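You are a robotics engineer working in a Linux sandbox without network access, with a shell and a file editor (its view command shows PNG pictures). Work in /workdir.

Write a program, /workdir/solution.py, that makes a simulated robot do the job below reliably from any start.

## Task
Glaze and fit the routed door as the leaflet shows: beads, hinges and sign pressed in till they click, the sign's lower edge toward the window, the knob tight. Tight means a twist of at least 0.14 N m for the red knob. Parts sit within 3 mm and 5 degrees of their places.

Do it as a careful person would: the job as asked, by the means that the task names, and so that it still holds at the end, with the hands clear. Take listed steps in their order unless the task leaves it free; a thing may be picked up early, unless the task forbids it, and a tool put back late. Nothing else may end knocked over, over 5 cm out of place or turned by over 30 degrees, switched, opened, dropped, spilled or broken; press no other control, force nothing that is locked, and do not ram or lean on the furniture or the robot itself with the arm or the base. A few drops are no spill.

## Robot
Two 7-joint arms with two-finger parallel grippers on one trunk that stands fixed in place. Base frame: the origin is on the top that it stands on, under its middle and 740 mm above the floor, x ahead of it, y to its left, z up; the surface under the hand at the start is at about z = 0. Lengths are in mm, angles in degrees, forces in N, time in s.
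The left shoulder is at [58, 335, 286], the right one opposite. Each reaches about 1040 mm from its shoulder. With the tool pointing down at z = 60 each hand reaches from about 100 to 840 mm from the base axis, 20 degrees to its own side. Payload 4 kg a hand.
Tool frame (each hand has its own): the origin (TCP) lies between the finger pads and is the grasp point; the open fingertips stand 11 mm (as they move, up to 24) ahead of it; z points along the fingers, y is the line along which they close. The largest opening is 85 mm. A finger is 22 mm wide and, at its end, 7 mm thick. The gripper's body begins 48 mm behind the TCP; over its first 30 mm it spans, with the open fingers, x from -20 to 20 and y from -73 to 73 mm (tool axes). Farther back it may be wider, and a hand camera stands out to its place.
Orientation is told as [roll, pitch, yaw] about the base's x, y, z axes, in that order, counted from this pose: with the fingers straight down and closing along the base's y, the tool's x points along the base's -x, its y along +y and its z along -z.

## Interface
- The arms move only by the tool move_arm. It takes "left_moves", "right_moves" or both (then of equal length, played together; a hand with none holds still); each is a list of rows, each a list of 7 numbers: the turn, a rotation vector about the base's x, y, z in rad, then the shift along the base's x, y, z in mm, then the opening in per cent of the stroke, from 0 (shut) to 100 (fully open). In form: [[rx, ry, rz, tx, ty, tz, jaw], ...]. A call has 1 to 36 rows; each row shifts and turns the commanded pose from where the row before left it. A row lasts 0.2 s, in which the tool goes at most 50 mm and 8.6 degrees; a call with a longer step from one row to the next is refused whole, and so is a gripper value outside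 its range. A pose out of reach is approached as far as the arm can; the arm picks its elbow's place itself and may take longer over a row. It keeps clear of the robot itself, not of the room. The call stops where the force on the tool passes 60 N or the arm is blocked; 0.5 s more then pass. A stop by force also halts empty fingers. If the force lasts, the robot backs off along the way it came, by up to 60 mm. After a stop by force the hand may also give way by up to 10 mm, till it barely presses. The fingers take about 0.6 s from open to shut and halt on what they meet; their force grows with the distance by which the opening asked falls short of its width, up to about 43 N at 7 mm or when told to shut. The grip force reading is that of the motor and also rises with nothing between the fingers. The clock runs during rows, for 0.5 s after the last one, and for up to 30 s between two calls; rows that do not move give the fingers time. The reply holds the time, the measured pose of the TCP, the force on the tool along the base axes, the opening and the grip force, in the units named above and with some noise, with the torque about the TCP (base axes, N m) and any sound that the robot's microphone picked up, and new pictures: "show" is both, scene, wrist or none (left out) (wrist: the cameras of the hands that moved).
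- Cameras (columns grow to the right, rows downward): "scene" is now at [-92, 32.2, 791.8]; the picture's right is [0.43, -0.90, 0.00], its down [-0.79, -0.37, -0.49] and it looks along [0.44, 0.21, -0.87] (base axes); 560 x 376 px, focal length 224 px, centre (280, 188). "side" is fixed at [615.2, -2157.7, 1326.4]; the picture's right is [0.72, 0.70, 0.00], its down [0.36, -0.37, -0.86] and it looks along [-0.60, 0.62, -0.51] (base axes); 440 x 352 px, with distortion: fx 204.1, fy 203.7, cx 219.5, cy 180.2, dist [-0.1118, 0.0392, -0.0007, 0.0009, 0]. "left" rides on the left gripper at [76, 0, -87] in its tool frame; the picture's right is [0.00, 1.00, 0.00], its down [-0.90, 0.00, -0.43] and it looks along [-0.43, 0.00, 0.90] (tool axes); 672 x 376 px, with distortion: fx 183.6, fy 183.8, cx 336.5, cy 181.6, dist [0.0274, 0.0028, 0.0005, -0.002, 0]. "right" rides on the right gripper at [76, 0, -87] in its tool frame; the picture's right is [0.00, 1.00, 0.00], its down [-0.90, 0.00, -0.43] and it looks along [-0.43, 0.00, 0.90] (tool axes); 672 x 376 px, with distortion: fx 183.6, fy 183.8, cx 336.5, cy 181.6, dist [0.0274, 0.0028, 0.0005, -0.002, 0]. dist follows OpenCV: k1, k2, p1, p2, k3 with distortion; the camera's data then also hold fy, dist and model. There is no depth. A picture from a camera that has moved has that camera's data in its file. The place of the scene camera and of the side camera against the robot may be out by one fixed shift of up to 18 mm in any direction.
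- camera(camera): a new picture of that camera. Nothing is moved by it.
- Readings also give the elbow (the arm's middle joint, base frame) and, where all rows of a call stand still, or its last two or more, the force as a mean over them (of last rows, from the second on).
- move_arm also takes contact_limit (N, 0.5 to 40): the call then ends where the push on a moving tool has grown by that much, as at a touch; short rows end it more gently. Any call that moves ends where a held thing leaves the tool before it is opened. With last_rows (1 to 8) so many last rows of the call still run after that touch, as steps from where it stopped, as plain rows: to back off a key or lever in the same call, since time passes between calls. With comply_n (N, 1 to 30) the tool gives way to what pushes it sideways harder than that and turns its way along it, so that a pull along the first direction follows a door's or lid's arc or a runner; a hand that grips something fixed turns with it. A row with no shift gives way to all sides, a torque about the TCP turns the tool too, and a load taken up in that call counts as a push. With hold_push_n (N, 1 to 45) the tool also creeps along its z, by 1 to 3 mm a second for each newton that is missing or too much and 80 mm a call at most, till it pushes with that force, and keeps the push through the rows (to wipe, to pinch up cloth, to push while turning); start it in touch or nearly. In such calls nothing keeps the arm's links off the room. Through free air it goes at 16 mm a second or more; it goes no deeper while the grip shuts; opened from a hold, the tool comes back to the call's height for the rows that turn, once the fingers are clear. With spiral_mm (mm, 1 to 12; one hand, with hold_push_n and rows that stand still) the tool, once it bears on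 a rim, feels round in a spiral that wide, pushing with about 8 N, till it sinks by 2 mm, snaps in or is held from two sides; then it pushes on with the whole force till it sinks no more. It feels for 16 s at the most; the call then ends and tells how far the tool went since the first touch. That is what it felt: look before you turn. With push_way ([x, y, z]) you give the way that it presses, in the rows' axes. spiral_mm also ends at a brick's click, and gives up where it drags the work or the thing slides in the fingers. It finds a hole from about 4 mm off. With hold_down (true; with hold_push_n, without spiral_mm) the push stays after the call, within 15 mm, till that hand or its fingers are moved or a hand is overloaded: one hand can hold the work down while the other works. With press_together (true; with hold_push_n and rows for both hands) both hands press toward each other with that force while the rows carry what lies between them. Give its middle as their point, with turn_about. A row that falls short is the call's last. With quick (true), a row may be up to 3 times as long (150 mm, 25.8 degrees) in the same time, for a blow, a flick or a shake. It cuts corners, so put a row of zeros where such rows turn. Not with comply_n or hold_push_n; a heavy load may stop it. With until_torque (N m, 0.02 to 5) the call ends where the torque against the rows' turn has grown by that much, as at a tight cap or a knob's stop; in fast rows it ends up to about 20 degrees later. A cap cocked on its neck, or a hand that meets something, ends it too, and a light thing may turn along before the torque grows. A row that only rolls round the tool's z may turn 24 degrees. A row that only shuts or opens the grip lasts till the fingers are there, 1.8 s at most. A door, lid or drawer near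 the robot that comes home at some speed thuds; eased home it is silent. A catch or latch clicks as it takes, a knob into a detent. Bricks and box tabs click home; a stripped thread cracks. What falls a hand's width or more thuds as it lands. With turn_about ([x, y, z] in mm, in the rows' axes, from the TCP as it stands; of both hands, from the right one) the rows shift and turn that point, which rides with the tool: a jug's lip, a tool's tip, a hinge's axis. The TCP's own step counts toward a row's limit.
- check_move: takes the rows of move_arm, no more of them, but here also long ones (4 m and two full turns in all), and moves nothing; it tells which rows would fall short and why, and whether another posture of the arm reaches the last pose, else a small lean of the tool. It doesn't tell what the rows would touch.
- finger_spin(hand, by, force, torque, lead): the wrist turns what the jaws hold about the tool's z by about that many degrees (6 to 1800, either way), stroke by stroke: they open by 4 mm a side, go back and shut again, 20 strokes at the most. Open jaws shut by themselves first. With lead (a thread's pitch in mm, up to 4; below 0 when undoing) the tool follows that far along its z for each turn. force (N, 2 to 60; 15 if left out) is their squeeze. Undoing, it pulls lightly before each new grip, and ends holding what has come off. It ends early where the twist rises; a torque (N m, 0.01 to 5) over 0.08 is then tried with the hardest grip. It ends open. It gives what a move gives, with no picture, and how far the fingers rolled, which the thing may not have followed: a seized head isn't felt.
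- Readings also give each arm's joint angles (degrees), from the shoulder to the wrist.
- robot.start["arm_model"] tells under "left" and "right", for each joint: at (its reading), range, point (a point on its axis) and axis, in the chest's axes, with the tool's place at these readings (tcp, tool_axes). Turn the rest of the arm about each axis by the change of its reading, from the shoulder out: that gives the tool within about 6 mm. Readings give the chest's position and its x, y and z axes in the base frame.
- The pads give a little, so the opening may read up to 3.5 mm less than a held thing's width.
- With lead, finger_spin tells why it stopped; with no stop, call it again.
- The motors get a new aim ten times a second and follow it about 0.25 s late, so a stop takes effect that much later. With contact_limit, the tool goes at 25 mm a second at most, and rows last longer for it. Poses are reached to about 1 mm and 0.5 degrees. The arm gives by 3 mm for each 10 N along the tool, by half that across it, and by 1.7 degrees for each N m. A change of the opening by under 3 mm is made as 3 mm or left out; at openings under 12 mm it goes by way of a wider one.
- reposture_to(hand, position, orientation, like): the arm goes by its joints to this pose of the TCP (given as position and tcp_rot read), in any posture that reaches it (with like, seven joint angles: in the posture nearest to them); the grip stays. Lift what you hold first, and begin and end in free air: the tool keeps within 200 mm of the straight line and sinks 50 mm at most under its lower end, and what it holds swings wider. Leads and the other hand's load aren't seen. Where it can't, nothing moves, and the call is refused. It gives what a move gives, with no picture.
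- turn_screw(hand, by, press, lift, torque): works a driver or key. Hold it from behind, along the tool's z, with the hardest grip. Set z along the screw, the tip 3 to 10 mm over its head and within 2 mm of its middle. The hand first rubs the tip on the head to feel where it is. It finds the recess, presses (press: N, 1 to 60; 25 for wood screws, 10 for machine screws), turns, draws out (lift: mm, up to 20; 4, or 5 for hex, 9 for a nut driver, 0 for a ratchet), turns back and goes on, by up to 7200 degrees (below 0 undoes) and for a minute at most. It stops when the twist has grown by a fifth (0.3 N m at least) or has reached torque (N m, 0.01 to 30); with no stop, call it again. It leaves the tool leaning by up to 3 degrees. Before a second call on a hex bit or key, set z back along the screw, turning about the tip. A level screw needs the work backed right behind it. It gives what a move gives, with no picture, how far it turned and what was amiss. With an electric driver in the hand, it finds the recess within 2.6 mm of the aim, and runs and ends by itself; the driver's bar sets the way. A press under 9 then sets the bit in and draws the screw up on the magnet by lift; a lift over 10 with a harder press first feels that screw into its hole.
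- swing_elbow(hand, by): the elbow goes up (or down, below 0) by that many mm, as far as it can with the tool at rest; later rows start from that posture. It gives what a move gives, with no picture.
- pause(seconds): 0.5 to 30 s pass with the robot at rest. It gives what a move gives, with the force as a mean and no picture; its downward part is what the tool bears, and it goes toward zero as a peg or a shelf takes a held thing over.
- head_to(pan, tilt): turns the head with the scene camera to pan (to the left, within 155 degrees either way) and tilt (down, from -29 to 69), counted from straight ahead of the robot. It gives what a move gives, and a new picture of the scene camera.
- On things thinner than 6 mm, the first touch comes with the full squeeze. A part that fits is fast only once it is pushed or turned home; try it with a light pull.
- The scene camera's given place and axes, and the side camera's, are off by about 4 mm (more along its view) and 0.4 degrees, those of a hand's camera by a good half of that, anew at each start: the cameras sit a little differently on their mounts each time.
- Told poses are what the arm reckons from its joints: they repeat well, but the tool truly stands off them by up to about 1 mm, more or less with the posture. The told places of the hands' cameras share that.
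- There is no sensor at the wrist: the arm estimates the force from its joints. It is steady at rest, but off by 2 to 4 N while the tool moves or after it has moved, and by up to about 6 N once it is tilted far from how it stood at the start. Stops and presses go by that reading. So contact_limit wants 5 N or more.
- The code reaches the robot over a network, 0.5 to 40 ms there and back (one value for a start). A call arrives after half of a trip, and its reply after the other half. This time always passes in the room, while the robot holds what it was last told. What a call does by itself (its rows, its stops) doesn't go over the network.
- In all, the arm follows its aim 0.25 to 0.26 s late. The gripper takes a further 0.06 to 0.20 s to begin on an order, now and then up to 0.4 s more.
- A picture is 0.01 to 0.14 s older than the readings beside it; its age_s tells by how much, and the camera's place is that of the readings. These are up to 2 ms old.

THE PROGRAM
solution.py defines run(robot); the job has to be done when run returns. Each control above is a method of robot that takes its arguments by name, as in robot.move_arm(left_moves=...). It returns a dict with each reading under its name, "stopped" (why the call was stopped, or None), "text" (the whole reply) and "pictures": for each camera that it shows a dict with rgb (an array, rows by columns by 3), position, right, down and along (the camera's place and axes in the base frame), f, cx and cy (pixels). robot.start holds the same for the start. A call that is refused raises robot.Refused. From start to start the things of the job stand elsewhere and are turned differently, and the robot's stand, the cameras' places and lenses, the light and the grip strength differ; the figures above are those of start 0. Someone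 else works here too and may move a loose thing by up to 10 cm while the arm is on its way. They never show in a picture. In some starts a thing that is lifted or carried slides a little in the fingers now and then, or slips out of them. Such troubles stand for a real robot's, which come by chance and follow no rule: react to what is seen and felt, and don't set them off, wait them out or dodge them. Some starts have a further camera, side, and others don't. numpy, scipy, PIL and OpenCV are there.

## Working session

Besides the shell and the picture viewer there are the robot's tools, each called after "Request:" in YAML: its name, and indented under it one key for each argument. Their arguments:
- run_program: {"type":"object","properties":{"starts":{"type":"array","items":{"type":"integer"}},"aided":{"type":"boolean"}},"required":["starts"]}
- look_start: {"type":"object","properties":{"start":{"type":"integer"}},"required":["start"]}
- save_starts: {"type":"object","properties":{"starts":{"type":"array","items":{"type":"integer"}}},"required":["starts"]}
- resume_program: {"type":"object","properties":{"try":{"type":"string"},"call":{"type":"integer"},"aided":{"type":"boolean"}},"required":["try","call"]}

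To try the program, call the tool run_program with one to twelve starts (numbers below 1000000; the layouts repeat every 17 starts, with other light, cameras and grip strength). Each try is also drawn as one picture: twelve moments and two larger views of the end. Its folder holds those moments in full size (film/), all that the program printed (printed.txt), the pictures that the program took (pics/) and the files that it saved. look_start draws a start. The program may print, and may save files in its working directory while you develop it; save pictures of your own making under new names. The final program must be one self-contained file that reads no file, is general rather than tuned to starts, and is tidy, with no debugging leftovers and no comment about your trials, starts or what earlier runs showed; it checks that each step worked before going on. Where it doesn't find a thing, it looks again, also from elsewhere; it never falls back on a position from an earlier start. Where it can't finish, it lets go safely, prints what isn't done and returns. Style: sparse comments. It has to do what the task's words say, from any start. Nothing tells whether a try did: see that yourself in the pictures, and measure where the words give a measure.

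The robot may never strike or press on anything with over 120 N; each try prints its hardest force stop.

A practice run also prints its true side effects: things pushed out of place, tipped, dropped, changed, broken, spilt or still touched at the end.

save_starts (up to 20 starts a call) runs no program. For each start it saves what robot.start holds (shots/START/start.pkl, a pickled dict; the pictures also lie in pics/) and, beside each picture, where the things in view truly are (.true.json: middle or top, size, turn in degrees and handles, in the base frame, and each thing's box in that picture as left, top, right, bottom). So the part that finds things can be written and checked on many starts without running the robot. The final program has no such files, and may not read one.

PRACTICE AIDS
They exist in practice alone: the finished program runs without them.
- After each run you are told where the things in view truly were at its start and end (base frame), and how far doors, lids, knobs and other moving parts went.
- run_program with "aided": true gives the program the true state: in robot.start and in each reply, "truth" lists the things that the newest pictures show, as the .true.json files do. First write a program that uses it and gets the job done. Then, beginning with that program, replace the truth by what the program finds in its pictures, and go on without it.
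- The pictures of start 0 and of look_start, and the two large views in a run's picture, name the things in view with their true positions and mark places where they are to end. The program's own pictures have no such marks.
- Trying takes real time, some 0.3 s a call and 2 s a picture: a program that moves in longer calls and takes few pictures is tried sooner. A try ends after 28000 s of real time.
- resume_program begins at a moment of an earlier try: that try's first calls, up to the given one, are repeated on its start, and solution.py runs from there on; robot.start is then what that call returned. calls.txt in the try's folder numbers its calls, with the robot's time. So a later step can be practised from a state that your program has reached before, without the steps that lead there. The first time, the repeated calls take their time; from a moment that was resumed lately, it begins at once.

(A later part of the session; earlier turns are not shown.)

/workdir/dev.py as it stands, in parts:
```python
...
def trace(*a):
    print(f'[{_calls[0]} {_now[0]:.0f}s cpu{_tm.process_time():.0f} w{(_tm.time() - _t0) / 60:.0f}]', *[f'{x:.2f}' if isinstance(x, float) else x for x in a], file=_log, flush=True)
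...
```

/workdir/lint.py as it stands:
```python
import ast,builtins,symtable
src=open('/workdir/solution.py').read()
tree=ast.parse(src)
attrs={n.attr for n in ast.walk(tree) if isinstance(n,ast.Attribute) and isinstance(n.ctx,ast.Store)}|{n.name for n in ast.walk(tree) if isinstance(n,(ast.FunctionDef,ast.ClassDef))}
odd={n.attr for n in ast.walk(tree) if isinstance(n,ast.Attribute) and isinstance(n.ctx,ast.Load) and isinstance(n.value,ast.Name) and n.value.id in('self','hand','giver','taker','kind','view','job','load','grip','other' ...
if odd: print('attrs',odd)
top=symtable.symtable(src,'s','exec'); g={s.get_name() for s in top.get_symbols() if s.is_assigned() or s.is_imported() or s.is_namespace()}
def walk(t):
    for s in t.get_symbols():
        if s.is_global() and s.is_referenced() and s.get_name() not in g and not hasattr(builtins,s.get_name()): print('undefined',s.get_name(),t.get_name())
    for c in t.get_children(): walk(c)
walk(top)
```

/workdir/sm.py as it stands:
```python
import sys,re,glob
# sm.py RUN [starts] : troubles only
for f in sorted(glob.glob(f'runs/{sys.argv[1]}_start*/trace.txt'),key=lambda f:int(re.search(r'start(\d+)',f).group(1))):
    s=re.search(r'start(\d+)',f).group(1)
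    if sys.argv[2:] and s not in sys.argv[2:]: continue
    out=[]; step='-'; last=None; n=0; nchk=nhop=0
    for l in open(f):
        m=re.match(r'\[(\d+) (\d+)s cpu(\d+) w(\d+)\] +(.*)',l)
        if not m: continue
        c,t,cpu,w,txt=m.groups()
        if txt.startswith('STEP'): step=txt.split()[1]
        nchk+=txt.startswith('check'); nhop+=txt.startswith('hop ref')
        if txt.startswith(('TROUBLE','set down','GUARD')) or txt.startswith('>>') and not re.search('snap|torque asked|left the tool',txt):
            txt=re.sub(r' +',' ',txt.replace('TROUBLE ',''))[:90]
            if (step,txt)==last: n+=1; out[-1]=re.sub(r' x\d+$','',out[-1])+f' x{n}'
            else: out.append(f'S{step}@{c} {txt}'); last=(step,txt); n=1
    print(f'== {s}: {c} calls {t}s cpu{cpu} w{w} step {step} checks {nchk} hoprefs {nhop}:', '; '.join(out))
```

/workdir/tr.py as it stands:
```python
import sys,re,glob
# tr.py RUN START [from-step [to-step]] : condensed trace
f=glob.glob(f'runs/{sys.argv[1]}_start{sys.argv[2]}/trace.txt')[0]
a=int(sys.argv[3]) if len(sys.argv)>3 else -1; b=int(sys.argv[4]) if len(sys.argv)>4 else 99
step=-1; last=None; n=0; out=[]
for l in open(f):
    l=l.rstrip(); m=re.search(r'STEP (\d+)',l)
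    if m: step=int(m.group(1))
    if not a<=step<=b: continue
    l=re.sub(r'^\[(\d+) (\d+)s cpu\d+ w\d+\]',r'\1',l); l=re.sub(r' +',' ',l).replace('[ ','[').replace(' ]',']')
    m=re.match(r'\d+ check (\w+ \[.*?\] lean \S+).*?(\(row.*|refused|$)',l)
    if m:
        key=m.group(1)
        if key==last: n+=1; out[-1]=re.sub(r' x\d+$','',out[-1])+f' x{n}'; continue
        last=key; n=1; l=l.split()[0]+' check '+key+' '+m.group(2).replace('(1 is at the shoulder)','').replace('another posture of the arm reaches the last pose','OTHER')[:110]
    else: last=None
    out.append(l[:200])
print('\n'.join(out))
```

Request:
run_program:
  starts: [72,75,79,80,81,82,83,84,89,92,88,91]

```text
start 72: the program ran to its end; ended at 1091 s after 615 calls; force stops 0; side effects: none; picture: runs/039_start72/film.png
truly, at the start (base frame, mm): window pane middle [284.0, 412.0, 22.0], turned -11.0 degrees; long glazing bead middle [303.0, -60.0, 9.0], turned -1.0 degrees; long glazing bead middle [307.0, -111.0, 9.0], turned -1.0 degrees; short glazing bead middle [309.0, -220.0, 6.0], turned -129.0 degrees; first aid sign middle [131.0, 246.0, 6.0], turned 179.0 degrees; knock-in hinge middle [554.0, 431.0, 13.0], turned -104.0 degrees; knock-in hinge middle [537.0, 572.0, 13.0], turned 65.0 degrees; leaflet middle [564.0, 61.0, 133.0], turned -87.0 degrees; hinge block middle [340.0, 550.0, 8.0], turned -90.0 degrees; routed door frame middle [300.0, 160.0, 21.0], turned -90.0 degrees; pane rest middle [284.0, 412.0, 7.0], turned -11.0 degrees; end board middle [310.0, -316.0, 46.0], turned -90.0 degrees
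truly, at the end (base frame, mm): window pane middle [301.0, 159.0, 21.0], turned -90.0 degrees; long glazing bead middle [352.0, 159.0, 25.0], turned 90.0 degrees; long glazing bead middle [248.0, 160.0, 25.0], turned -90.0 degrees; short glazing bead middle [301.0, 249.0, 25.0], turned -90.0 degrees; short glazing bead middle [300.0, 70.0, 25.0], turned 90.0 degrees; first aid sign middle [301.0, 283.0, 27.0], turned -90.0 degrees; knock-in hinge middle [387.0, 244.0, 31.0], turned -91.0 degrees; knock-in hinge middle [386.0, 74.0, 31.0], turned -90.0 degrees; hinge block middle [340.0, 550.0, 8.0], turned -90.0 degrees; pane rest middle [284.0, 412.0, 7.0], turned -11.0 degrees; plain side middle [310.0, -536.0, 41.0], turned 180.0 degrees; hinge side middle [310.0, -485.0, 47.0], turned 180.0 degrees; guard rail middle [150.0, -635.0, 6.0], turned 0.0 degrees; guard rail middle [195.0, -730.0, 6.0], turned 0.0 degrees; grooved shelf middle [310.0, -448.0, 42.0], turned -90.0 degrees; guard rail middle [150.0, -825.0, 6.0], turned 0.0 degrees

start 75: the program ran to its end; ended at 1029 s after 565 calls; force stops 0; side effects: none; picture: runs/039_start75/film.png
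truly, at the start (base frame, mm): window pane middle [231.0, 429.0, 17.0], turned 4.0 degrees; long glazing bead middle [236.0, -52.0, 6.0], turned -9.0 degrees; long glazing bead middle [463.0, -97.0, 6.0], turned 177.0 degrees; short glazing bead middle [477.0, -247.0, 6.0], turned 114.0 degrees; short glazing bead middle [169.0, -233.0, 6.0], turned -126.0 degrees; first aid sign middle [322.0, -188.0, 6.0], turned -32.0 degrees; knock-in hinge middle [571.0, 506.0, 13.0], turned 111.0 degrees; red knob middle [95.0, -154.0, 16.0], turned 129.0 degrees; pane rest middle [352.0, 426.0, 7.0], turned 7.0 degrees; leaflet middle [537.0, 195.0, 133.0], turned -90.0 degrees; hinge block middle [254.0, 564.0, 8.0], turned -90.0 degrees; end board middle [310.0, -316.0, 46.0], turned -90.0 degrees; routed door frame middle [300.0, 160.0, 21.0], turned -90.0 degrees; end board middle [310.0, -360.0, 46.0], turned -90.0 degrees
truly, at the end (base frame, mm): window pane middle [301.0, 159.0, 21.0], turned -90.0 degrees; long glazing bead middle [352.0, 159.0, 25.0], turned 90.0 degrees; long glazing bead middle [248.0, 160.0, 25.0], turned 90.0 degrees; short glazing bead middle [300.0, 70.0, 25.0], turned -90.0 degrees; short glazing bead middle [301.0, 249.0, 25.0], turned 90.0 degrees; first aid sign middle [301.0, 282.0, 27.0], turned -90.0 degrees; knock-in hinge middle [387.0, 244.0, 31.0], turned -90.0 degrees; knock-in hinge middle [386.0, 74.0, 31.0], turned -89.0 degrees; red knob middle [220.0, 160.0, 40.0], turned -123.0 degrees; hinge block middle [255.0, 564.0, 8.0], turned -90.0 degrees; plain side middle [310.0, -536.0, 41.0], turned 180.0 degrees; pane rest middle [352.0, 426.0, 7.0], turned 7.0 degrees; hinge side middle [310.0, -485.0, 47.0], turned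 180.0 degrees; guard rail middle [150.0, -635.0, 6.0], turned 0.0 degrees; guard rail middle [195.0, -730.0, 6.0], turned 0.0 degrees; grooved shelf middle [310.0, -448.0, 42.0], turned -90.0 degrees

start 79: the program ran to its end; ended at 963 s after 500 calls; force stops 0; side effects: none; picture: runs/039_start79/film.png
truly, at the start (base frame, mm): window pane middle [256.0, 462.0, 20.0], turned -171.0 degrees; long glazing bead middle [318.0, -6.0, 9.0], turned 11.0 degrees; long glazing bead middle [574.0, -58.0, 6.0], turned 164.0 degrees; short glazing bead middle [419.0, -96.0, 6.0], turned -172.0 degrees; short glazing bead middle [556.0, -241.0, 6.0], turned -108.0 degrees; first aid sign middle [143.0, 148.0, 6.0], turned 88.0 degrees; knock-in hinge middle [278.0, 592.0, 13.0], turned -98.0 degrees; knock-in hinge middle [447.0, 454.0, 13.0], turned 159.0 degrees; red knob middle [257.0, -183.0, 16.0], turned -109.0 degrees; end board middle [360.0, -266.0, 46.0], turned -90.0 degrees; routed door frame middle [350.0, 210.0, 21.0], turned -90.0 degrees; leaflet middle [632.0, 225.0, 133.0], turned -90.0 degrees; pane rest middle [333.0, 490.0, 7.0], turned 1.0 degrees; end board middle [360.0, -310.0, 46.0], turned -90.0 degrees; grooved shelf middle [360.0, -354.0, 42.0], turned -90.0 degrees; hinge block middle [390.0, 600.0, 8.0], turned -90.0 degrees
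truly, at the end (base frame, mm): window pane middle [349.0, 208.0, 21.0], turned 90.0 degrees; long glazing bead middle [401.0, 209.0, 25.0], turned 90.0 degrees; long glazing bead middle [297.0, 209.0, 25.0], turned 90.0 degrees; short glazing bead middle [349.0, 120.0, 25.0], turned 90.0 degrees; short glazing bead middle [349.0, 298.0, 25.0], turned -90.0 degrees; first aid sign middle [349.0, 332.0, 27.0], turned -90.0 degrees; knock-in hinge middle [436.0, 124.0, 31.0], turned -90.0 degrees; knock-in hinge middle [436.0, 294.0, 31.0], turned -91.0 degrees; red knob middle [269.0, 209.0, 40.0], turned 88.0 degrees; guard rail middle [245.0, -680.0, 6.0], turned 0.0 degrees; guard rail middle [200.0, -585.0, 6.0], turned 0.0 degrees; plain side middle [360.0, -486.0, 41.0], turned 180.0 degrees; guard rail middle [200.0, -775.0, 6.0], turned 0.0 degrees; hinge block middle [390.0, 600.0, 8.0], turned -90.0 degrees; pane rest middle [333.0, 490.0, 7.0], turned 1.0 degrees; hinge side middle [360.0, -435.0, 47.0], turned 180.0 degrees

start 80: the program ran to its end; ended at 990 s after 524 calls; force stops 0; side effects: none; picture: runs/039_start80/film.png
truly, at the start (base frame, mm): window pane middle [160.0, 697.0, 20.0], turned -68.0 degrees; long glazing bead middle [215.0, -6.0, 6.0], turned 177.0 degrees; long glazing bead middle [55.0, -140.0, 6.0], turned 87.0 degrees; short glazing bead middle [387.0, -46.0, 9.0], turned -82.0 degrees; short glazing bead middle [355.0, -91.0, 6.0], turned -83.0 degrees; first aid sign middle [389.0, -173.0, 6.0], turned 144.0 degrees; knock-in hinge middle [421.0, 501.0, 13.0], turned 35.0 degrees; knock-in hinge middle [404.0, 577.0, 13.0], turned 129.0 degrees; red knob middle [107.0, -92.0, 16.0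], turned -82.0 degrees; pane rest middle [255.0, 475.0, 7.0], turned 0.0 degrees; leaflet middle [511.0, 213.0, 133.0], turned -90.0 degrees; hinge block middle [206.0, 643.0, 8.0], turned -82.0 degrees; routed door frame middle [250.0, 210.0, 21.0], turned -90.0 degrees; end board middle [260.0, -266.0, 46.0], turned -90.0 degrees; end board middle [260.0, -310.0, 46.0], turned -90.0 degrees
truly, at the end (base frame, mm): window pane middle [250.0, 210.0, 21.0], turned -90.0 degrees; long glazing bead middle [302.0, 210.0, 25.0], turned -90.0 degrees; long glazing bead middle [197.0, 210.0, 25.0], turned 90.0 degrees; short glazing bead middle [249.0, 121.0, 25.0], turned -90.0 degrees; short glazing bead middle [250.0, 299.0, 25.0], turned 90.0 degrees; first aid sign middle [250.0, 333.0, 27.0], turned -90.0 degrees; knock-in hinge middle [336.0, 295.0, 31.0], turned -90.0 degrees; knock-in hinge middle [336.0, 125.0, 31.0], turned -90.0 degrees; red knob middle [170.0, 210.0, 40.0], turned -35.0 degrees; hinge block middle [206.0, 643.0, 8.0], turned -82.0 degrees; plain side middle [260.0, -486.0, 41.0], turned 180.0 degrees; guard rail middle [145.0, -680.0, 6.0], turned 0.0 degrees; hinge side middle [260.0, -435.0, 47.0], turned 180.0 degrees; guard rail middle [100.0, -585.0, 6.0], turned 0.0 degrees; pane rest middle [255.0, 475.0, 7.0], turned 0.0 degrees; guard rail middle [100.0, -775.0, 6.0], turned 0.0 degrees

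start 81: the program ran to its end; ended at 1001 s after 552 calls; force stops 0; side effects: none; picture: runs/039_start81/film.png
truly, at the start (base frame, mm): window pane middle [301.0, 582.0, 22.0], turned 0.0 degrees; long glazing bead middle [342.0, 105.0, 9.0], turned 9.0 degrees; long glazing bead middle [454.0, 37.0, 6.0], turned 13.0 degrees; short glazing bead middle [528.0, -31.0, 6.0], turned -88.0 degrees; short glazing bead middle [364.0, -65.0, 6.0], turned 86.0 degrees; first aid sign middle [159.0, 41.0, 6.0], turned -57.0 degrees; knock-in hinge middle [240.0, 685.0, 13.0], turned -120.0 degrees; knock-in hinge middle [567.0, 689.0, 13.0], turned -152.0 degrees; red knob middle [305.0, 15.0, 16.0], turned -166.0 degrees; leaflet middle [600.0, 362.0, 133.0], turned -82.0 degrees; routed door frame middle [350.0, 310.0, 21.0], turned -90.0 degrees; pane rest middle [301.0, 582.0, 7.0], turned 0.0 degrees; end board middle [360.0, -166.0, 46.0], turned -90.0 degrees; hinge block middle [390.0, 700.0, 8.0], turned -90.0 degrees; end board middle [360.0, -210.0, 46.0], turned -90.0 degrees; grooved shelf middle [360.0, -254.0, 42.0], turned -90.0 degrees
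truly, at the end (base frame, mm): window pane middle [351.0, 309.0, 21.0], turned 90.0 degrees; long glazing bead middle [402.0, 309.0, 25.0], turned 90.0 degrees; long glazing bead middle [298.0, 310.0, 25.0], turned 90.0 degrees; short glazing bead middle [351.0, 399.0, 25.0], turned 90.0 degrees; short glazing bead middle [349.0, 221.0, 25.0], turned -90.0 degrees; first aid sign middle [351.0, 433.0, 27.0], turned -91.0 degrees; knock-in hinge middle [437.0, 394.0, 31.0], turned -90.0 degrees; knock-in hinge middle [436.0, 224.0, 31.0], turned -90.0 degrees; red knob middle [270.0, 310.0, 40.0], turned -32.0 degrees; guard rail middle [200.0, -675.0, 6.0], turned 0.0 degrees; guard rail middle [245.0, -580.0, 6.0], turned 0.0 degrees; pane rest middle [301.0, 582.0, 7.0], turned 0.0 degrees; hinge block middle [390.0, 700.0, 8.0], turned -90.0 degrees; guard rail middle [200.0, -485.0, 6.0], turned 0.0 degrees; door rest middle [360.0, -845.0, 9.0], turned 0.0 degrees; plain side middle [360.0, -386.0, 41.0], turned 180.0 degrees

start 82: the program ran to its end; ended at 1164 s after 629 calls; force stops 0; side effects: none; picture: runs/039_start82/film.png
truly, at the start (base frame, mm): window pane middle [512.0, 569.0, 21.0], turned 177.0 degrees; long glazing bead middle [295.0, 131.0, 6.0], turned -177.0 degrees; long glazing bead middle [340.0, 45.0, 6.0], turned -177.0 degrees; short glazing bead middle [397.0, -33.0, 6.0], turned -113.0 degrees; short glazing bead middle [165.0, -82.0, 6.0], turned 114.0 degrees; knock-in hinge middle [181.0, 402.0, 13.0], turned -86.0 degrees; knock-in hinge middle [307.0, 827.0, 13.0], turned 81.0 degrees; red knob middle [238.0, -18.0, 16.0], turned -86.0 degrees; pane rest middle [447.0, 551.0, 7.0], turned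 -2.0 degrees; end board middle [360.0, -166.0, 46.0], turned -90.0 degrees; hinge block middle [390.0, 700.0, 8.0], turned -90.0 degrees; leaflet middle [603.0, 225.0, 133.0], turned -87.0 degrees; end board middle [360.0, -210.0, 46.0], turned -90.0 degrees; routed door frame middle [350.0, 310.0, 21.0], turned -90.0 degrees; grooved shelf middle [360.0, -254.0, 42.0], turned -90.0 degrees; board stand middle [360.0, -276.0, 15.0], turned -90.0 degrees
truly, at the end (base frame, mm): window pane middle [350.0, 310.0, 21.0], turned 90.0 degrees; long glazing bead middle [402.0, 310.0, 25.0], turned 90.0 degrees; long glazing bead middle [297.0, 310.0, 25.0], turned -90.0 degrees; short glazing bead middle [349.0, 221.0, 25.0], turned 90.0 degrees; short glazing bead middle [350.0, 399.0, 25.0], turned -90.0 degrees; first aid sign middle [350.0, 433.0, 27.0], turned -90.0 degrees; knock-in hinge middle [436.0, 395.0, 31.0], turned -90.0 degrees; knock-in hinge middle [436.0, 225.0, 31.0], turned -90.0 degrees; red knob middle [269.0, 310.0, 40.0], turned 28.0 degrees; guard rail middle [200.0, -675.0, 6.0], turned 0.0 degrees; guard rail middle [245.0, -580.0, 6.0], turned 0.0 degrees; hinge block middle [390.0, 700.0, 8.0], turned -90.0 degrees; guard rail middle [200.0, -485.0, 6.0], turned 0.0 degrees; pane rest middle [447.0, 551.0, 7.0], turned -2.0 degrees; door rest middle [360.0, -845.0, 9.0], turned 0.0 degrees; plain side middle [360.0, -386.0, 41.0], turned 180.0 degrees

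start 83: the program ran to its end; ended at 1031 s after 572 calls; force stops 0; side effects: none; picture: runs/039_start83/film.png
truly, at the start (base frame, mm): window pane middle [712.0, 298.0, 16.0], turned 33.0 degrees; long glazing bead middle [146.0, 14.0, 9.0], turned -34.0 degrees; long glazing bead middle [165.0, 318.0, 6.0], turned 51.0 degrees; short glazing bead middle [306.0, -206.0, 6.0], turned 68.0 degrees; knock-in hinge middle [482.0, 585.0, 13.0], turned -15.0 degrees; knock-in hinge middle [671.0, 539.0, 13.0], turned 42.0 degrees; red knob middle [243.0, -151.0, 16.0], turned -19.0 degrees; leaflet middle [492.0, 9.0, 133.0], turned -135.0 degrees; routed door frame middle [325.0, 184.0, 21.0], turned -135.0 degrees; pane rest middle [516.0, 368.0, 7.0], turned -45.0 degrees; hinge block middle [643.0, 405.0, 8.0], turned -129.0 degrees
truly, at the end (base frame, mm): window pane middle [325.0, 182.0, 21.0], turned 45.0 degrees; long glazing bead middle [288.0, 220.0, 25.0], turned -135.0 degrees; long glazing bead middle [362.0, 146.0, 25.0], turned -135.0 degrees; short glazing bead middle [262.0, 120.0, 25.0], turned -135.0 degrees; short glazing bead middle [388.0, 246.0, 25.0], turned -135.0 degrees; first aid sign middle [412.0, 270.0, 27.0], turned -135.0 degrees; knock-in hinge middle [446.0, 182.0, 31.0], turned -135.0 degrees; knock-in hinge middle [326.0, 62.0, 31.0], turned -135.0 degrees; red knob middle [268.0, 240.0, 40.0], turned 43.0 degrees; leaflet middle [492.0, 9.0, 133.0], turned -135.0 degrees; end board middle [-4.0, -160.0, 46.0], turned -135.0 degrees; routed door frame middle [325.0, 183.0, 21.0], turned -135.0 degrees; end board middle [-35.0, -191.0, 46.0], turned -135.0 degrees; grooved shelf middle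 [-66.0, -222.0, 42.0], turned -135.0 degrees; board stand middle [-82.0, -238.0, 15.0], turned -135.0 degrees

start 84: the program ran to its end; ended at 1092 s after 580 calls; force stops 0; side effects: none; picture: runs/039_start84/film.png
truly, at the start (base frame, mm): window pane middle [210.0, 442.0, 22.0], turned -90.0 degrees; long glazing bead middle [175.0, -109.0, 6.0], turned 76.0 degrees; long glazing bead middle [373.0, -103.0, 6.0], turned -175.0 degrees; short glazing bead middle [376.0, -214.0, 6.0], turned 69.0 degrees; short glazing bead middle [285.0, -199.0, 6.0], turned 164.0 degrees; first aid sign middle [99.0, 55.0, 6.0], turned 24.0 degrees; knock-in hinge middle [508.0, 573.0, 13.0], turned 49.0 degrees; knock-in hinge middle [414.0, 591.0, 13.0], turned 106.0 degrees; red knob middle [549.0, -244.0, 16.0], turned -67.0 degrees; leaflet middle [560.0, 155.0, 133.0], turned -85.0 degrees; routed door frame middle [300.0, 160.0, 21.0], turned -90.0 degrees; pane rest middle [231.0, 420.0, 7.0], turned -1.0 degrees; end board middle [310.0, -316.0, 46.0], turned -90.0 degrees; end board middle [310.0, -360.0, 46.0], turned -90.0 degrees; hinge block middle [268.0, 545.0, 8.0], turned -91.0 degrees
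truly, at the end (base frame, mm): window pane middle [299.0, 159.0, 21.0], turned -90.0 degrees; long glazing bead middle [352.0, 159.0, 25.0], turned 90.0 degrees; long glazing bead middle [248.0, 159.0, 25.0], turned 90.0 degrees; short glazing bead middle [300.0, 70.0, 25.0], turned -90.0 degrees; short glazing bead middle [300.0, 248.0, 25.0], turned 90.0 degrees; first aid sign middle [301.0, 282.0, 27.0], turned -90.0 degrees; knock-in hinge middle [386.0, 74.0, 31.0], turned -91.0 degrees; knock-in hinge middle [387.0, 244.0, 31.0], turned -90.0 degrees; hinge block middle [268.0, 545.0, 8.0], turned -91.0 degrees; pane rest middle [231.0, 420.0, 7.0], turned -1.0 degrees; plain side middle [310.0, -536.0, 41.0], turned 180.0 degrees; hinge side middle [310.0, -485.0, 47.0], turned 180.0 degrees; guard rail middle [150.0, -635.0, 6.0], turned 0.0 degrees; guard rail middle [195.0, -730.0, 6.0], turned 0.0 degrees; grooved shelf middle [310.0, -448.0, 42.0], turned -90.0 degrees; guard rail middle [150.0, -825.0, 6.0], turned 0.0 degrees

start 89: the program ran to its end; ended at 1029 s after 540 calls; force stops 0; side effects: none; picture: runs/039_start89/film.png
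truly, at the start (base frame, mm): window pane middle [284.0, 412.0, 22.0], turned -11.0 degrees; long glazing bead middle [303.0, -60.0, 9.0], turned -1.0 degrees; long glazing bead middle [307.0, -111.0, 9.0], turned -1.0 degrees; short glazing bead middle [309.0, -220.0, 6.0], turned -129.0 degrees; knock-in hinge middle [554.0, 431.0, 13.0], turned -104.0 degrees; knock-in hinge middle [537.0, 572.0, 13.0], turned 65.0 degrees; leaflet middle [564.0, 61.0, 133.0], turned -87.0 degrees; routed door frame middle [300.0, 160.0, 21.0], turned -90.0 degrees; hinge block middle [340.0, 550.0, 8.0], turned -90.0 degrees; pane rest middle [284.0, 412.0, 7.0], turned -11.0 degrees; end board middle [310.0, -316.0, 46.0], turned -90.0 degrees
truly, at the end (base frame, mm): window pane middle [300.0, 160.0, 21.0], turned -90.0 degrees; long glazing bead middle [352.0, 160.0, 25.0], turned 90.0 degrees; long glazing bead middle [248.0, 161.0, 25.0], turned 90.0 degrees; short glazing bead middle [300.0, 250.0, 25.0], turned -90.0 degrees; short glazing bead middle [299.0, 71.0, 25.0], turned 90.0 degrees; first aid sign middle [300.0, 283.0, 27.0], turned -90.0 degrees; knock-in hinge middle [386.0, 75.0, 31.0], turned -91.0 degrees; knock-in hinge middle [387.0, 245.0, 31.0], turned -90.0 degrees; hinge block middle [340.0, 550.0, 8.0], turned -90.0 degrees; pane rest middle [284.0, 412.0, 7.0], turned -11.0 degrees; plain side middle [310.0, -536.0, 41.0], turned 180.0 degrees; hinge side middle [310.0, -485.0, 47.0], turned 180.0 degrees; guard rail middle [150.0, -635.0, 6.0], turned 0.0 degrees; guard rail middle [195.0, -730.0, 6.0], turned 0.0 degrees; grooved shelf middle [310.0, -448.0, 42.0], turned -90.0 degrees; guard rail middle [150.0, -825.0, 6.0], turned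 0.0 degrees

start 92: the program ran to its end; ended at 1060 s after 562 calls; force stops 0; side effects: none; picture: runs/039_start92/film.png
truly, at the start (base frame, mm): window pane middle [231.0, 429.0, 17.0], turned 4.0 degrees; long glazing bead middle [236.0, -53.0, 6.0], turned -9.0 degrees; long glazing bead middle [463.0, -97.0, 6.0], turned 177.0 degrees; short glazing bead middle [477.0, -247.0, 6.0], turned 114.0 degrees; short glazing bead middle [168.0, -233.0, 6.0], turned -126.0 degrees; first aid sign middle [322.0, -188.0, 6.0], turned -32.0 degrees; knock-in hinge middle [571.0, 506.0, 13.0], turned 111.0 degrees; knock-in hinge middle [164.0, 577.0, 17.0], turned 12.0 degrees; red knob middle [95.0, -155.0, 16.0], turned 129.0 degrees; leaflet middle [537.0, 195.0, 133.0], turned -90.0 degrees; pane rest middle [352.0, 426.0, 7.0], turned 7.0 degrees; routed door frame middle [300.0, 160.0, 21.0], turned -90.0 degrees; end board middle [310.0, -316.0, 46.0], turned -90.0 degrees; hinge block middle [254.0, 564.0, 8.0], turned -90.0 degrees
truly, at the end (base frame, mm): window pane middle [301.0, 159.0, 21.0], turned -91.0 degrees; long glazing bead middle [352.0, 159.0, 25.0], turned 90.0 degrees; long glazing bead middle [248.0, 160.0, 25.0], turned 90.0 degrees; short glazing bead middle [299.0, 71.0, 25.0], turned -90.0 degrees; short glazing bead middle [301.0, 249.0, 25.0], turned 90.0 degrees; first aid sign middle [301.0, 283.0, 27.0], turned -90.0 degrees; knock-in hinge middle [387.0, 244.0, 31.0], turned -91.0 degrees; knock-in hinge middle [386.0, 74.0, 31.0], turned -90.0 degrees; red knob middle [220.0, 160.0, 40.0], turned -121.0 degrees; hinge block middle [255.0, 564.0, 8.0], turned -90.0 degrees; plain side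 middle [310.0, -536.0, 41.0], turned 180.0 degrees; pane rest middle [352.0, 426.0, 7.0], turned 7.0 degrees; hinge side middle [310.0, -485.0, 47.0], turned 180.0 degrees; guard rail middle [150.0, -635.0, 6.0], turned 0.0 degrees; guard rail middle [195.0, -730.0, 6.0], turned 0.0 degrees; grooved shelf middle [310.0, -448.0, 42.0], turned -90.0 degrees

start 88: the program ran to its end; ended at 847 s after 448 calls; force stops 0; side effects: none; picture: runs/039_start88/film.png
truly, at the start (base frame, mm): window pane middle [173.0, 585.0, 16.0], turned -66.0 degrees; long glazing bead middle [364.0, 99.0, 9.0], turned -6.0 degrees; long glazing bead middle [356.0, 1.0, 9.0], turned 10.0 degrees; short glazing bead middle [279.0, -77.0, 6.0], turned 121.0 degrees; short glazing bead middle [488.0, 8.0, 6.0], turned -2.0 degrees; first aid sign middle [208.0, 92.0, 6.0], turned -172.0 degrees; knock-in hinge middle [280.0, 751.0, 13.0], turned -143.0 degrees; knock-in hinge middle [565.0, 658.0, 13.0], turned 20.0 degrees; red knob middle [193.0, -42.0, 16.0], turned 118.0 degrees; leaflet middle [604.0, 321.0, 133.0], turned -90.0 degrees; pane rest middle [294.0, 575.0, 7.0], turned 22.0 degrees; routed door frame middle [350.0, 310.0, 21.0], turned -90.0 degrees; end board middle [360.0, -166.0, 46.0], turned -90.0 degrees; hinge block middle [390.0, 700.0, 8.0], turned -90.0 degrees; end board middle [360.0, -210.0, 46.0], turned -90.0 degrees; grooved shelf middle [360.0, -254.0, 42.0], turned -90.0 degrees
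truly, at the end (base frame, mm): window pane middle [349.0, 310.0, 21.0], turned -90.0 degrees; long glazing bead middle [402.0, 309.0, 25.0], turned -90.0 degrees; long glazing bead middle [298.0, 309.0, 25.0], turned 90.0 degrees; short glazing bead middle [350.0, 220.0, 25.0], turned 90.0 degrees; short glazing bead middle [350.0, 398.0, 25.0], turned -90.0 degrees; first aid sign middle [350.0, 432.0, 27.0], turned -90.0 degrees; knock-in hinge middle [436.0, 224.0, 31.0], turned -90.0 degrees; knock-in hinge middle [436.0, 394.0, 31.0], turned -90.0 degrees; red knob middle [270.0, 309.0, 40.0], turned -62.0 degrees; guard rail middle [200.0, -675.0, 6.0], turned 0.0 degrees; guard rail middle [245.0, -580.0, 6.0], turned 0.0 degrees; pane rest middle [294.0, 575.0, 7.0], turned 22.0 degrees; hinge block middle [390.0, 700.0, 8.0], turned -90.0 degrees; guard rail middle [200.0, -485.0, 6.0], turned 0.0 degrees; door rest middle [360.0, -845.0, 9.0], turned 0.0 degrees; plain side middle [360.0, -386.0, 41.0], turned 180.0 degrees

start 91: the program ran to its end; ended at 1042 s after 534 calls; force stops 0; side effects: none; picture: runs/039_start91/film.png
truly, at the start (base frame, mm): window pane middle [192.0, 440.0, 18.0], turned 177.0 degrees; long glazing bead middle [371.0, 20.0, 9.0], turned -1.0 degrees; long glazing bead middle [360.0, -34.0, 9.0], turned -8.0 degrees; short glazing bead middle [377.0, -126.0, 6.0], turned -158.0 degrees; short glazing bead middle [599.0, -99.0, 6.0], turned -102.0 degrees; first aid sign middle [191.0, 0.0, 6.0], turned -46.0 degrees; knock-in hinge middle [423.0, 427.0, 13.0], turned 177.0 degrees; knock-in hinge middle [502.0, 472.0, 13.0], turned 127.0 degrees; red knob middle [281.0, -163.0, 16.0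], turned -101.0 degrees; leaflet middle [612.0, 161.0, 133.0], turned -93.0 degrees; routed door frame middle [350.0, 210.0, 21.0], turned -90.0 degrees; end board middle [360.0, -266.0, 46.0], turned -90.0 degrees; pane rest middle [284.0, 473.0, 7.0], turned 5.0 degrees; end board middle [360.0, -310.0, 46.0], turned -90.0 degrees; grooved shelf middle [360.0, -354.0, 42.0], turned -90.0 degrees; hinge block middle [390.0, 600.0, 8.0], turned -90.0 degrees
truly, at the end (base frame, mm): window pane middle [350.0, 209.0, 21.0], turned 89.0 degrees; long glazing bead middle [402.0, 209.0, 25.0], turned 90.0 degrees; short glazing bead middle [350.0, 299.0, 25.0], turned -90.0 degrees; short glazing bead middle [350.0, 120.0, 25.0], turned -90.0 degrees; first aid sign middle [350.0, 332.0, 27.0], turned -90.0 degrees; knock-in hinge middle [437.0, 294.0, 31.0], turned -90.0 degrees; knock-in hinge middle [436.0, 124.0, 31.0], turned -90.0 degrees; guard rail middle [245.0, -680.0, 6.0], turned 0.0 degrees; guard rail middle [200.0, -585.0, 6.0], turned 0.0 degrees; plain side middle [360.0, -486.0, 41.0], turned 180.0 degrees; guard rail middle [200.0, -775.0, 6.0], turned 0.0 degrees; hinge block middle [390.0, 600.0, 8.0], turned -90.0 degrees; pane rest middle [285.0, 473.0, 7.0], turned 5.0 degrees; hinge side middle [360.0, -435.0, 47.0], turned 180.0 degrees; grooved shelf middle [360.0, -398.0, 42.0], turned -90.0 degrees; grooved shelf middle [360.0, -354.0, 42.0], turned -90.0 degrees
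```

```bash
cd /workdir && python3 sm.py 039 | cut -c1-700
```

```text
== 72: 615 calls 1091s cpu57 w25 step 8 checks 0 hoprefs 0: S1@96 the long bead slipped out of the left hand; S3@229 >> heard: thud; S3@229 the short bead slipped out of the left hand x2; S5@441 >> the right tool went since the first touch: [2.7, 2.6, -0.1]; S6@476 set down
== 75: 565 calls 1029s cpu60 w22 step 8 checks 0 hoprefs 0: S1@99 the long bead has moved
== 79: 500 calls 963s cpu46 w21 step 8 checks 0 hoprefs 0: 
== 80: 524 calls 990s cpu55 w23 step 8 checks 0 hoprefs 0: S3@282 the short bead did not go in; S3@282 set down
== 81: 552 calls 1001s cpu59 w22 step 8 checks 0 hoprefs 0: S5@341 the grip on the sign failed; S5@378 the sign slipped out of the left hand; S5@380 the left hand was stopped: stopped in row 2 (left hand): the held thing left the tool; the
== 82: 629 calls 1164s cpu100 w26 step 8 checks 0 hoprefs 0: S1@103 the long bead could not be reached; S5@433 >> the left tool went since the first touch: [-2.8, 2.3, -2.7]; S7@505 set down
== 83: 570 calls 1031s cpu52 w24 step 8 checks 0 hoprefs 2: S1@97 the long bead could not be reached
== 84: 580 calls 1092s cpu53 w25 step 8 checks 0 hoprefs 0: S5@422 >> the right tool went since the first touch: [0.1, 1.6, -0.3]
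== 88: 448 calls 847s cpu44 w18 step 8 checks 0 hoprefs 0: 
== 89: 540 calls 1029s cpu44 w24 step 8 checks 0 hoprefs 0: S5@363 >> the right tool went since the first touch: [1.3, 0.8, -0.3]; S7@426 set down; S8@483 >> the right tool went since the first touch: [-1.8, -2.8, -4.8]
== 91: 533 calls 1042s cpu97 w22 step 8 checks 0 hoprefs 1: S4@261 the short bead could not be reached x2
== 92: 562 calls 1060s cpu59 w22 step 8 checks 1 hoprefs 0: S1@107 the grip on the long bead failed
```

```bash
cd /workdir && for s in 72 84 89 91; do grep -c "torque asked for \[" runs/039_start$s/trace.txt | tr '\n' ' '; grep "secure knob" runs/039_start$s/trace.txt; done; for s in 71 74; do grep -c "torque asked for \[" runs/037_start$s/trace.txt | tr '\n' ' '; grep "secure knob" runs/037_start$s/trace.txt; done; python3 tr.py 039 80 255 300 | grep -v swivel | cut -c1-170; echo; python3 tr.py 039 81 325 420 | grep -v swivel | cut -c1-170; echo; python3 tr.py 039 92 95 125 | grep -v swivel | cut -c1-170
```

```text
2 [610 1082s cpu57 w25] secure knob -0.30 False
2 [575 1083s cpu53 w24] secure knob -0.20 False
2 [535 1020s cpu44 w23] secure knob 0.10 False
2 [528 1032s cpu97 w22] secure knob -0.20 False
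2 [627 1125s cpu72 w24] secure knob -0.62 False
2 [535 1008s cpu96 w22] secure knob -0.30 False
```

View /workdir/runs/039_start91/film.png

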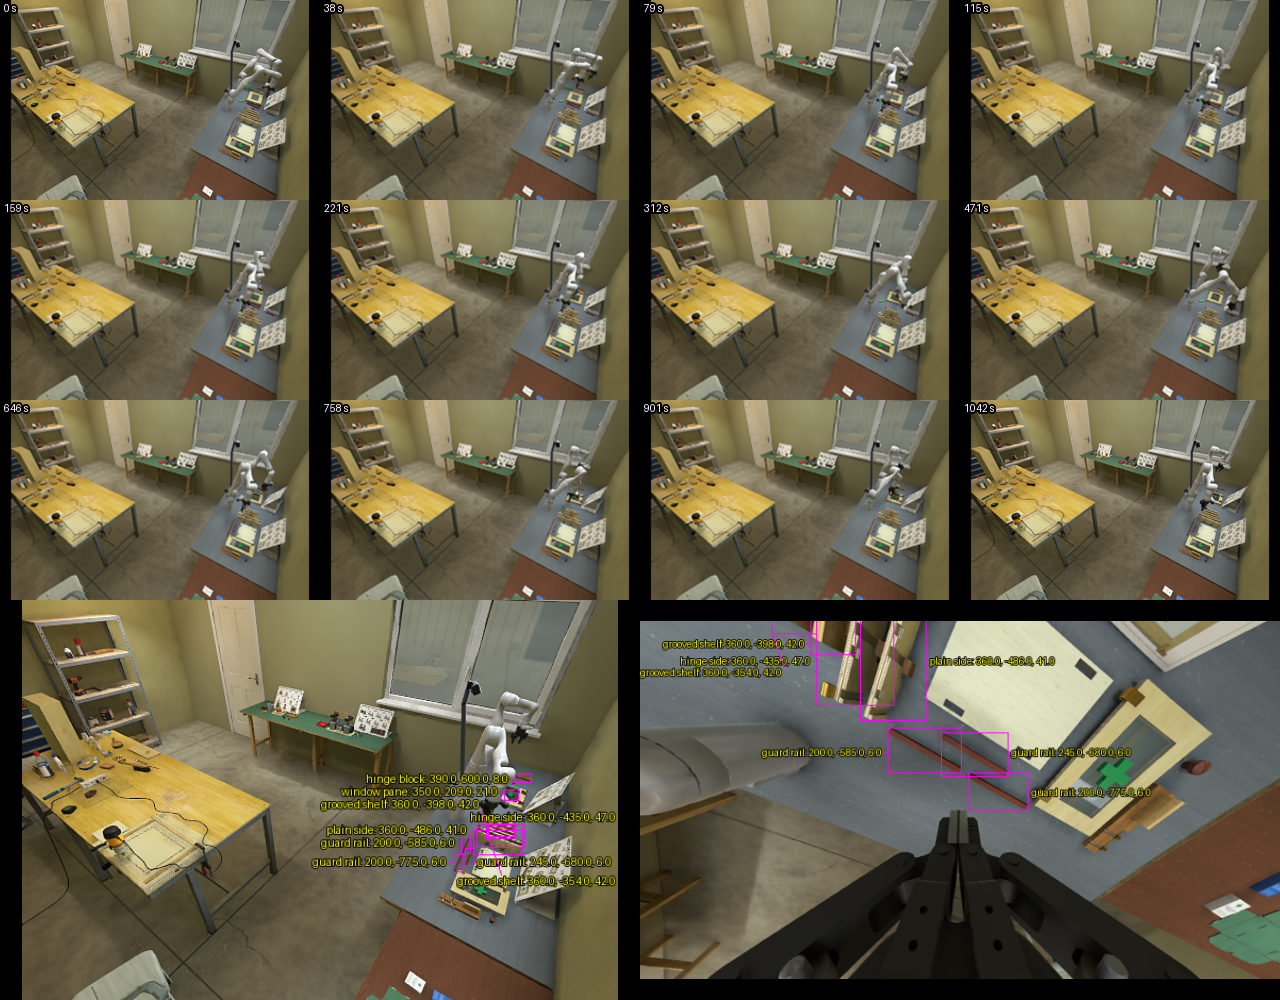

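```bash
cd /workdir && cat > tw.sh <<'EOF'
#!/bin/bash
# tw.sh RUN START from to : trace lines by call number
awk -v a=$3 -v b=$4 '{n=substr($1,2)+0} n>=a && n<=b' runs/$1_start$2/trace.txt | grep -v -e swivel -e 'legibility False' -e ' joints ' | sed -E 's/ cpu[0-9]+ w[0-9]+//; s/ +/ /g' | cut -c1-170
EOF
chmod +x tw.sh; ./tw.sh 039 80 255 300; echo; ./tw.sh 039 81 325 420; echo; ./tw.sh 039 92 95 125
```

```text
[256 388s] swung 36 [ 0.46 -0.01 -0.35 0.02 -0.49 0.01] like [np.float64(0.93), np.float64(0.9)]
[258 390s] pregrasp 38 [ 0.91 0.05 -0.09 -0.01 -0.01 0.12] like 0.91 0.90
[261 396s] shut 10.80 off [ 0.86 0.58 -0.14]
[279 422s] in hand 39 [-0. -0. -1.66] like 0.94 0.92
[279 422s] door [-1.89 1.1 0.02] 0.08
[281 424s] in 1 [-0.05 -0.61 0.46 -0.18 -0.22 -0.06] 
[282 427s] TROUBLE the short bead did not go in
[282 427s] set down

[330 479s] found sign [158.24 40.59 5.8 ] [-0. 0. 33.06] like 0.96 [45, 46, 47] 
[330 479s] pick left cost 2.63 lean 0.00 at 0.00 fits True 40
[336 490s] pregrasp 48 [ 0.05 0.15 0.15 -0.02 0.12 0.18] like 0.95 0.96
[339 495s] shut 0.00 off [ 0.66 -0.16 -0.08]
[341 498s] TROUBLE the grip on the sign failed
[362 524s] found sign [206.48 -10.79 5.8 ] [-0. 0. 36.45] like 0.96 [52, 53, 54] 
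[362 524s] pick left cost 2.41 lean 0.00 at 0.00 fits True 40
[369 536s] pregrasp 55 [0.19 0.22 0.15 0. 0.12 0.06] like 0.96 0.96
[372 541s] shut 26.00 off [ 0.36 0.97 -0.29]
[377 548s] in hand 56 [-0. 0. 0.01] like 0.96 0.96
[377 548s] legibility (np.float64(0.3911113322477191), np.float64(-0.32769401720777896))
[377 548s] door [-0.22 -2.18 0.02] 0.08
[378 550s] TROUBLE the sign slipped out of the left hand
[380 551s] TROUBLE the left hand was stopped: stopped in row 2 (left hand): the held thing left the tool; the commanded pose is now the measured one
[399 576s] found sign [350.84 431.54 29.8 ] [-0. 0. -0.44] like 0.94 [58, 59, 60] 
[405 586s] touch 1.40
[406 589s] >> heard: snap
[406 589s] secure sign 0.30 True
[407 590s] STEP 6 hinge
[418 602s] found hinge [231.74 690.27 10.16] [ 6.46 24.23 -29.38] like 0.91 [61, 62, 63] 
[418 602s] pick left cost 2.48 lean 18.80 at -2.35 fits True 54

[99 141s] found long bead [235.85 -53.16 5.5 ] [ -9.38 -122.73 122.73] like 0.96 [16, 17, 18] 5.02
[99 141s] pick right cost 15.83 lean 0.00 at 56.00 fits False 31
[102 148s] pregrasp 19 [ 0.05 0.07 0.02 0. 0.04 -0.01] like 0.98 0.98
[105 154s] shut 0.00 off [-0.29 -0.14 0.02]
[107 156s] TROUBLE the grip on the long bead failed
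[125 175s] found long bead [142.68 -82.64 5.5 ] [ -9.56 -122.64 122.64] like 0.95 [23, 24, 25] 4.59
[125 175s] pick left cost 16.92 lean 6.00 at -38.53 fits False 31
```

Request:
save_starts:
  starts: [2000,2001,2002,2003,2004,2005,2006,2007,2008,2009,2010,2011,2012,2013,2014,2015,2016,2017,2018,2019]

```text
shots/2000: start.pkl, pics/000_scene.true.json, pics/000_right.true.json, pics/000_left.true.json, pics/000_side.true.json
shots/2001: start.pkl, pics/000_scene.true.json, pics/000_right.true.json, pics/000_left.true.json, pics/000_side.true.json
shots/2002: start.pkl, pics/000_scene.true.json, pics/000_right.true.json, pics/000_left.true.json, pics/000_side.true.json
shots/2003: start.pkl, pics/000_scene.true.json, pics/000_right.true.json, pics/000_left.true.json, pics/000_side.true.json
shots/2004: start.pkl, pics/000_scene.true.json, pics/000_right.true.json, pics/000_left.true.json, pics/000_side.true.json
shots/2005: start.pkl, pics/000_scene.true.json, pics/000_right.true.json, pics/000_left.true.json, pics/000_side.true.json
shots/2006: start.pkl, pics/000_scene.true.json, pics/000_right.true.json, pics/000_left.true.json, pics/000_side.true.json
shots/2007: start.pkl, pics/000_scene.true.json, pics/000_right.true.json, pics/000_left.true.json, pics/000_side.true.json
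shots/2008: start.pkl, pics/000_scene.true.json, pics/000_right.true.json, pics/000_left.true.json, pics/000_side.true.json
shots/2009: start.pkl, pics/000_scene.true.json, pics/000_right.true.json, pics/000_left.true.json, pics/000_side.true.json
shots/2010: start.pkl, pics/000_scene.true.json, pics/000_right.true.json, pics/000_left.true.json, pics/000_side.true.json
shots/2011: start.pkl, pics/000_scene.true.json, pics/000_right.true.json, pics/000_left.true.json, pics/000_side.true.json
shots/2012: start.pkl, pics/000_scene.true.json, pics/000_right.true.json, pics/000_left.true.json, pics/000_side.true.json
shots/2013: start.pkl, pics/000_scene.true.json, pics/000_right.true.json, pics/000_left.true.json, pics/000_side.true.json
shots/2014: start.pkl, pics/000_scene.true.json, pics/000_right.true.json, pics/000_left.true.json, pics/000_side.true.json
shots/2015: start.pkl, pics/000_scene.true.json, pics/000_right.true.json, pics/000_left.true.json, pics/000_side.true.json
shots/2016: start.pkl, pics/000_scene.true.json, pics/000_right.true.json, pics/000_left.true.json, pics/000_side.true.json
shots/2017: start.pkl, pics/000_scene.true.json, pics/000_right.true.json, pics/000_left.true.json, pics/000_side.true.json
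shots/2018: start.pkl, pics/000_scene.true.json, pics/000_right.true.json, pics/000_left.true.json, pics/000_side.true.json
shots/2019: start.pkl, pics/000_scene.true.json, pics/000_right.true.json, pics/000_left.true.json, pics/000_side.true.json
```

```bash
cd /workdir && ls && cat mk.sh && cat strip.py && wc -l src/*.py && cp -r src old/src_039
```

```text
__pycache__
b1.py
ba_door.py
ba_hinge.py
body.py
dev.py
door_ba.npy
e.py
e1.py
e2.py
e3.py
e4.py
e5.py
e6.py
e7.py
e8.py
ed.py
exp.py
fake.py
geo0.py
lib0.py
lint.py
mk.sh
mont.py
off.py
old
pics
runs
sfit.py
shots
sm.py
solution.py
src
start0
strip.py
sv.py
t1.py
t10.py
t11.py
t12.py
t13.py
t14.py
t15.py
t16.py
t17.py
t18.py
t19.py
t2.py
t20.py
t21.py
t22.py
t23.py
t24.py
t25.py
t26.py
t27.py
t28.py
t3.py
t30.py
t31.py
t32.py
t33.py
t34.py
t35.py
t36.py
t37.py
t38.py
t39.py
t4.py
t40.py
t41.py
t42.py
t43.py
t44.py
t45.py
t46.py
t5.py
t6.py
t7.py
t8.py
t9.py
tr.py
tw.sh
unused.py
v
#!/bin/bash
# mk.sh [extra files]: build solution.py
cat src/*.py "$@" > solution.py && python3 -m py_compile solution.py
python3 lint.py
import glob, re
text = ''.join(open(f).read() for f in sorted(glob.glob('src/*.py')))
lines = [l for l in text.splitlines(True) if not re.match(r'\s*(trace\(|self\.checked)', l)]
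open('solution.py', 'w').write(''.join(lines).rstrip('\n') + '\n')
  154 src/a_geom.py
  195 src/b_models.py
  391 src/c_vision.py
  318 src/d_motion.py
  125 src/e_room.py
  695 src/f_job.py
 1878 total
```

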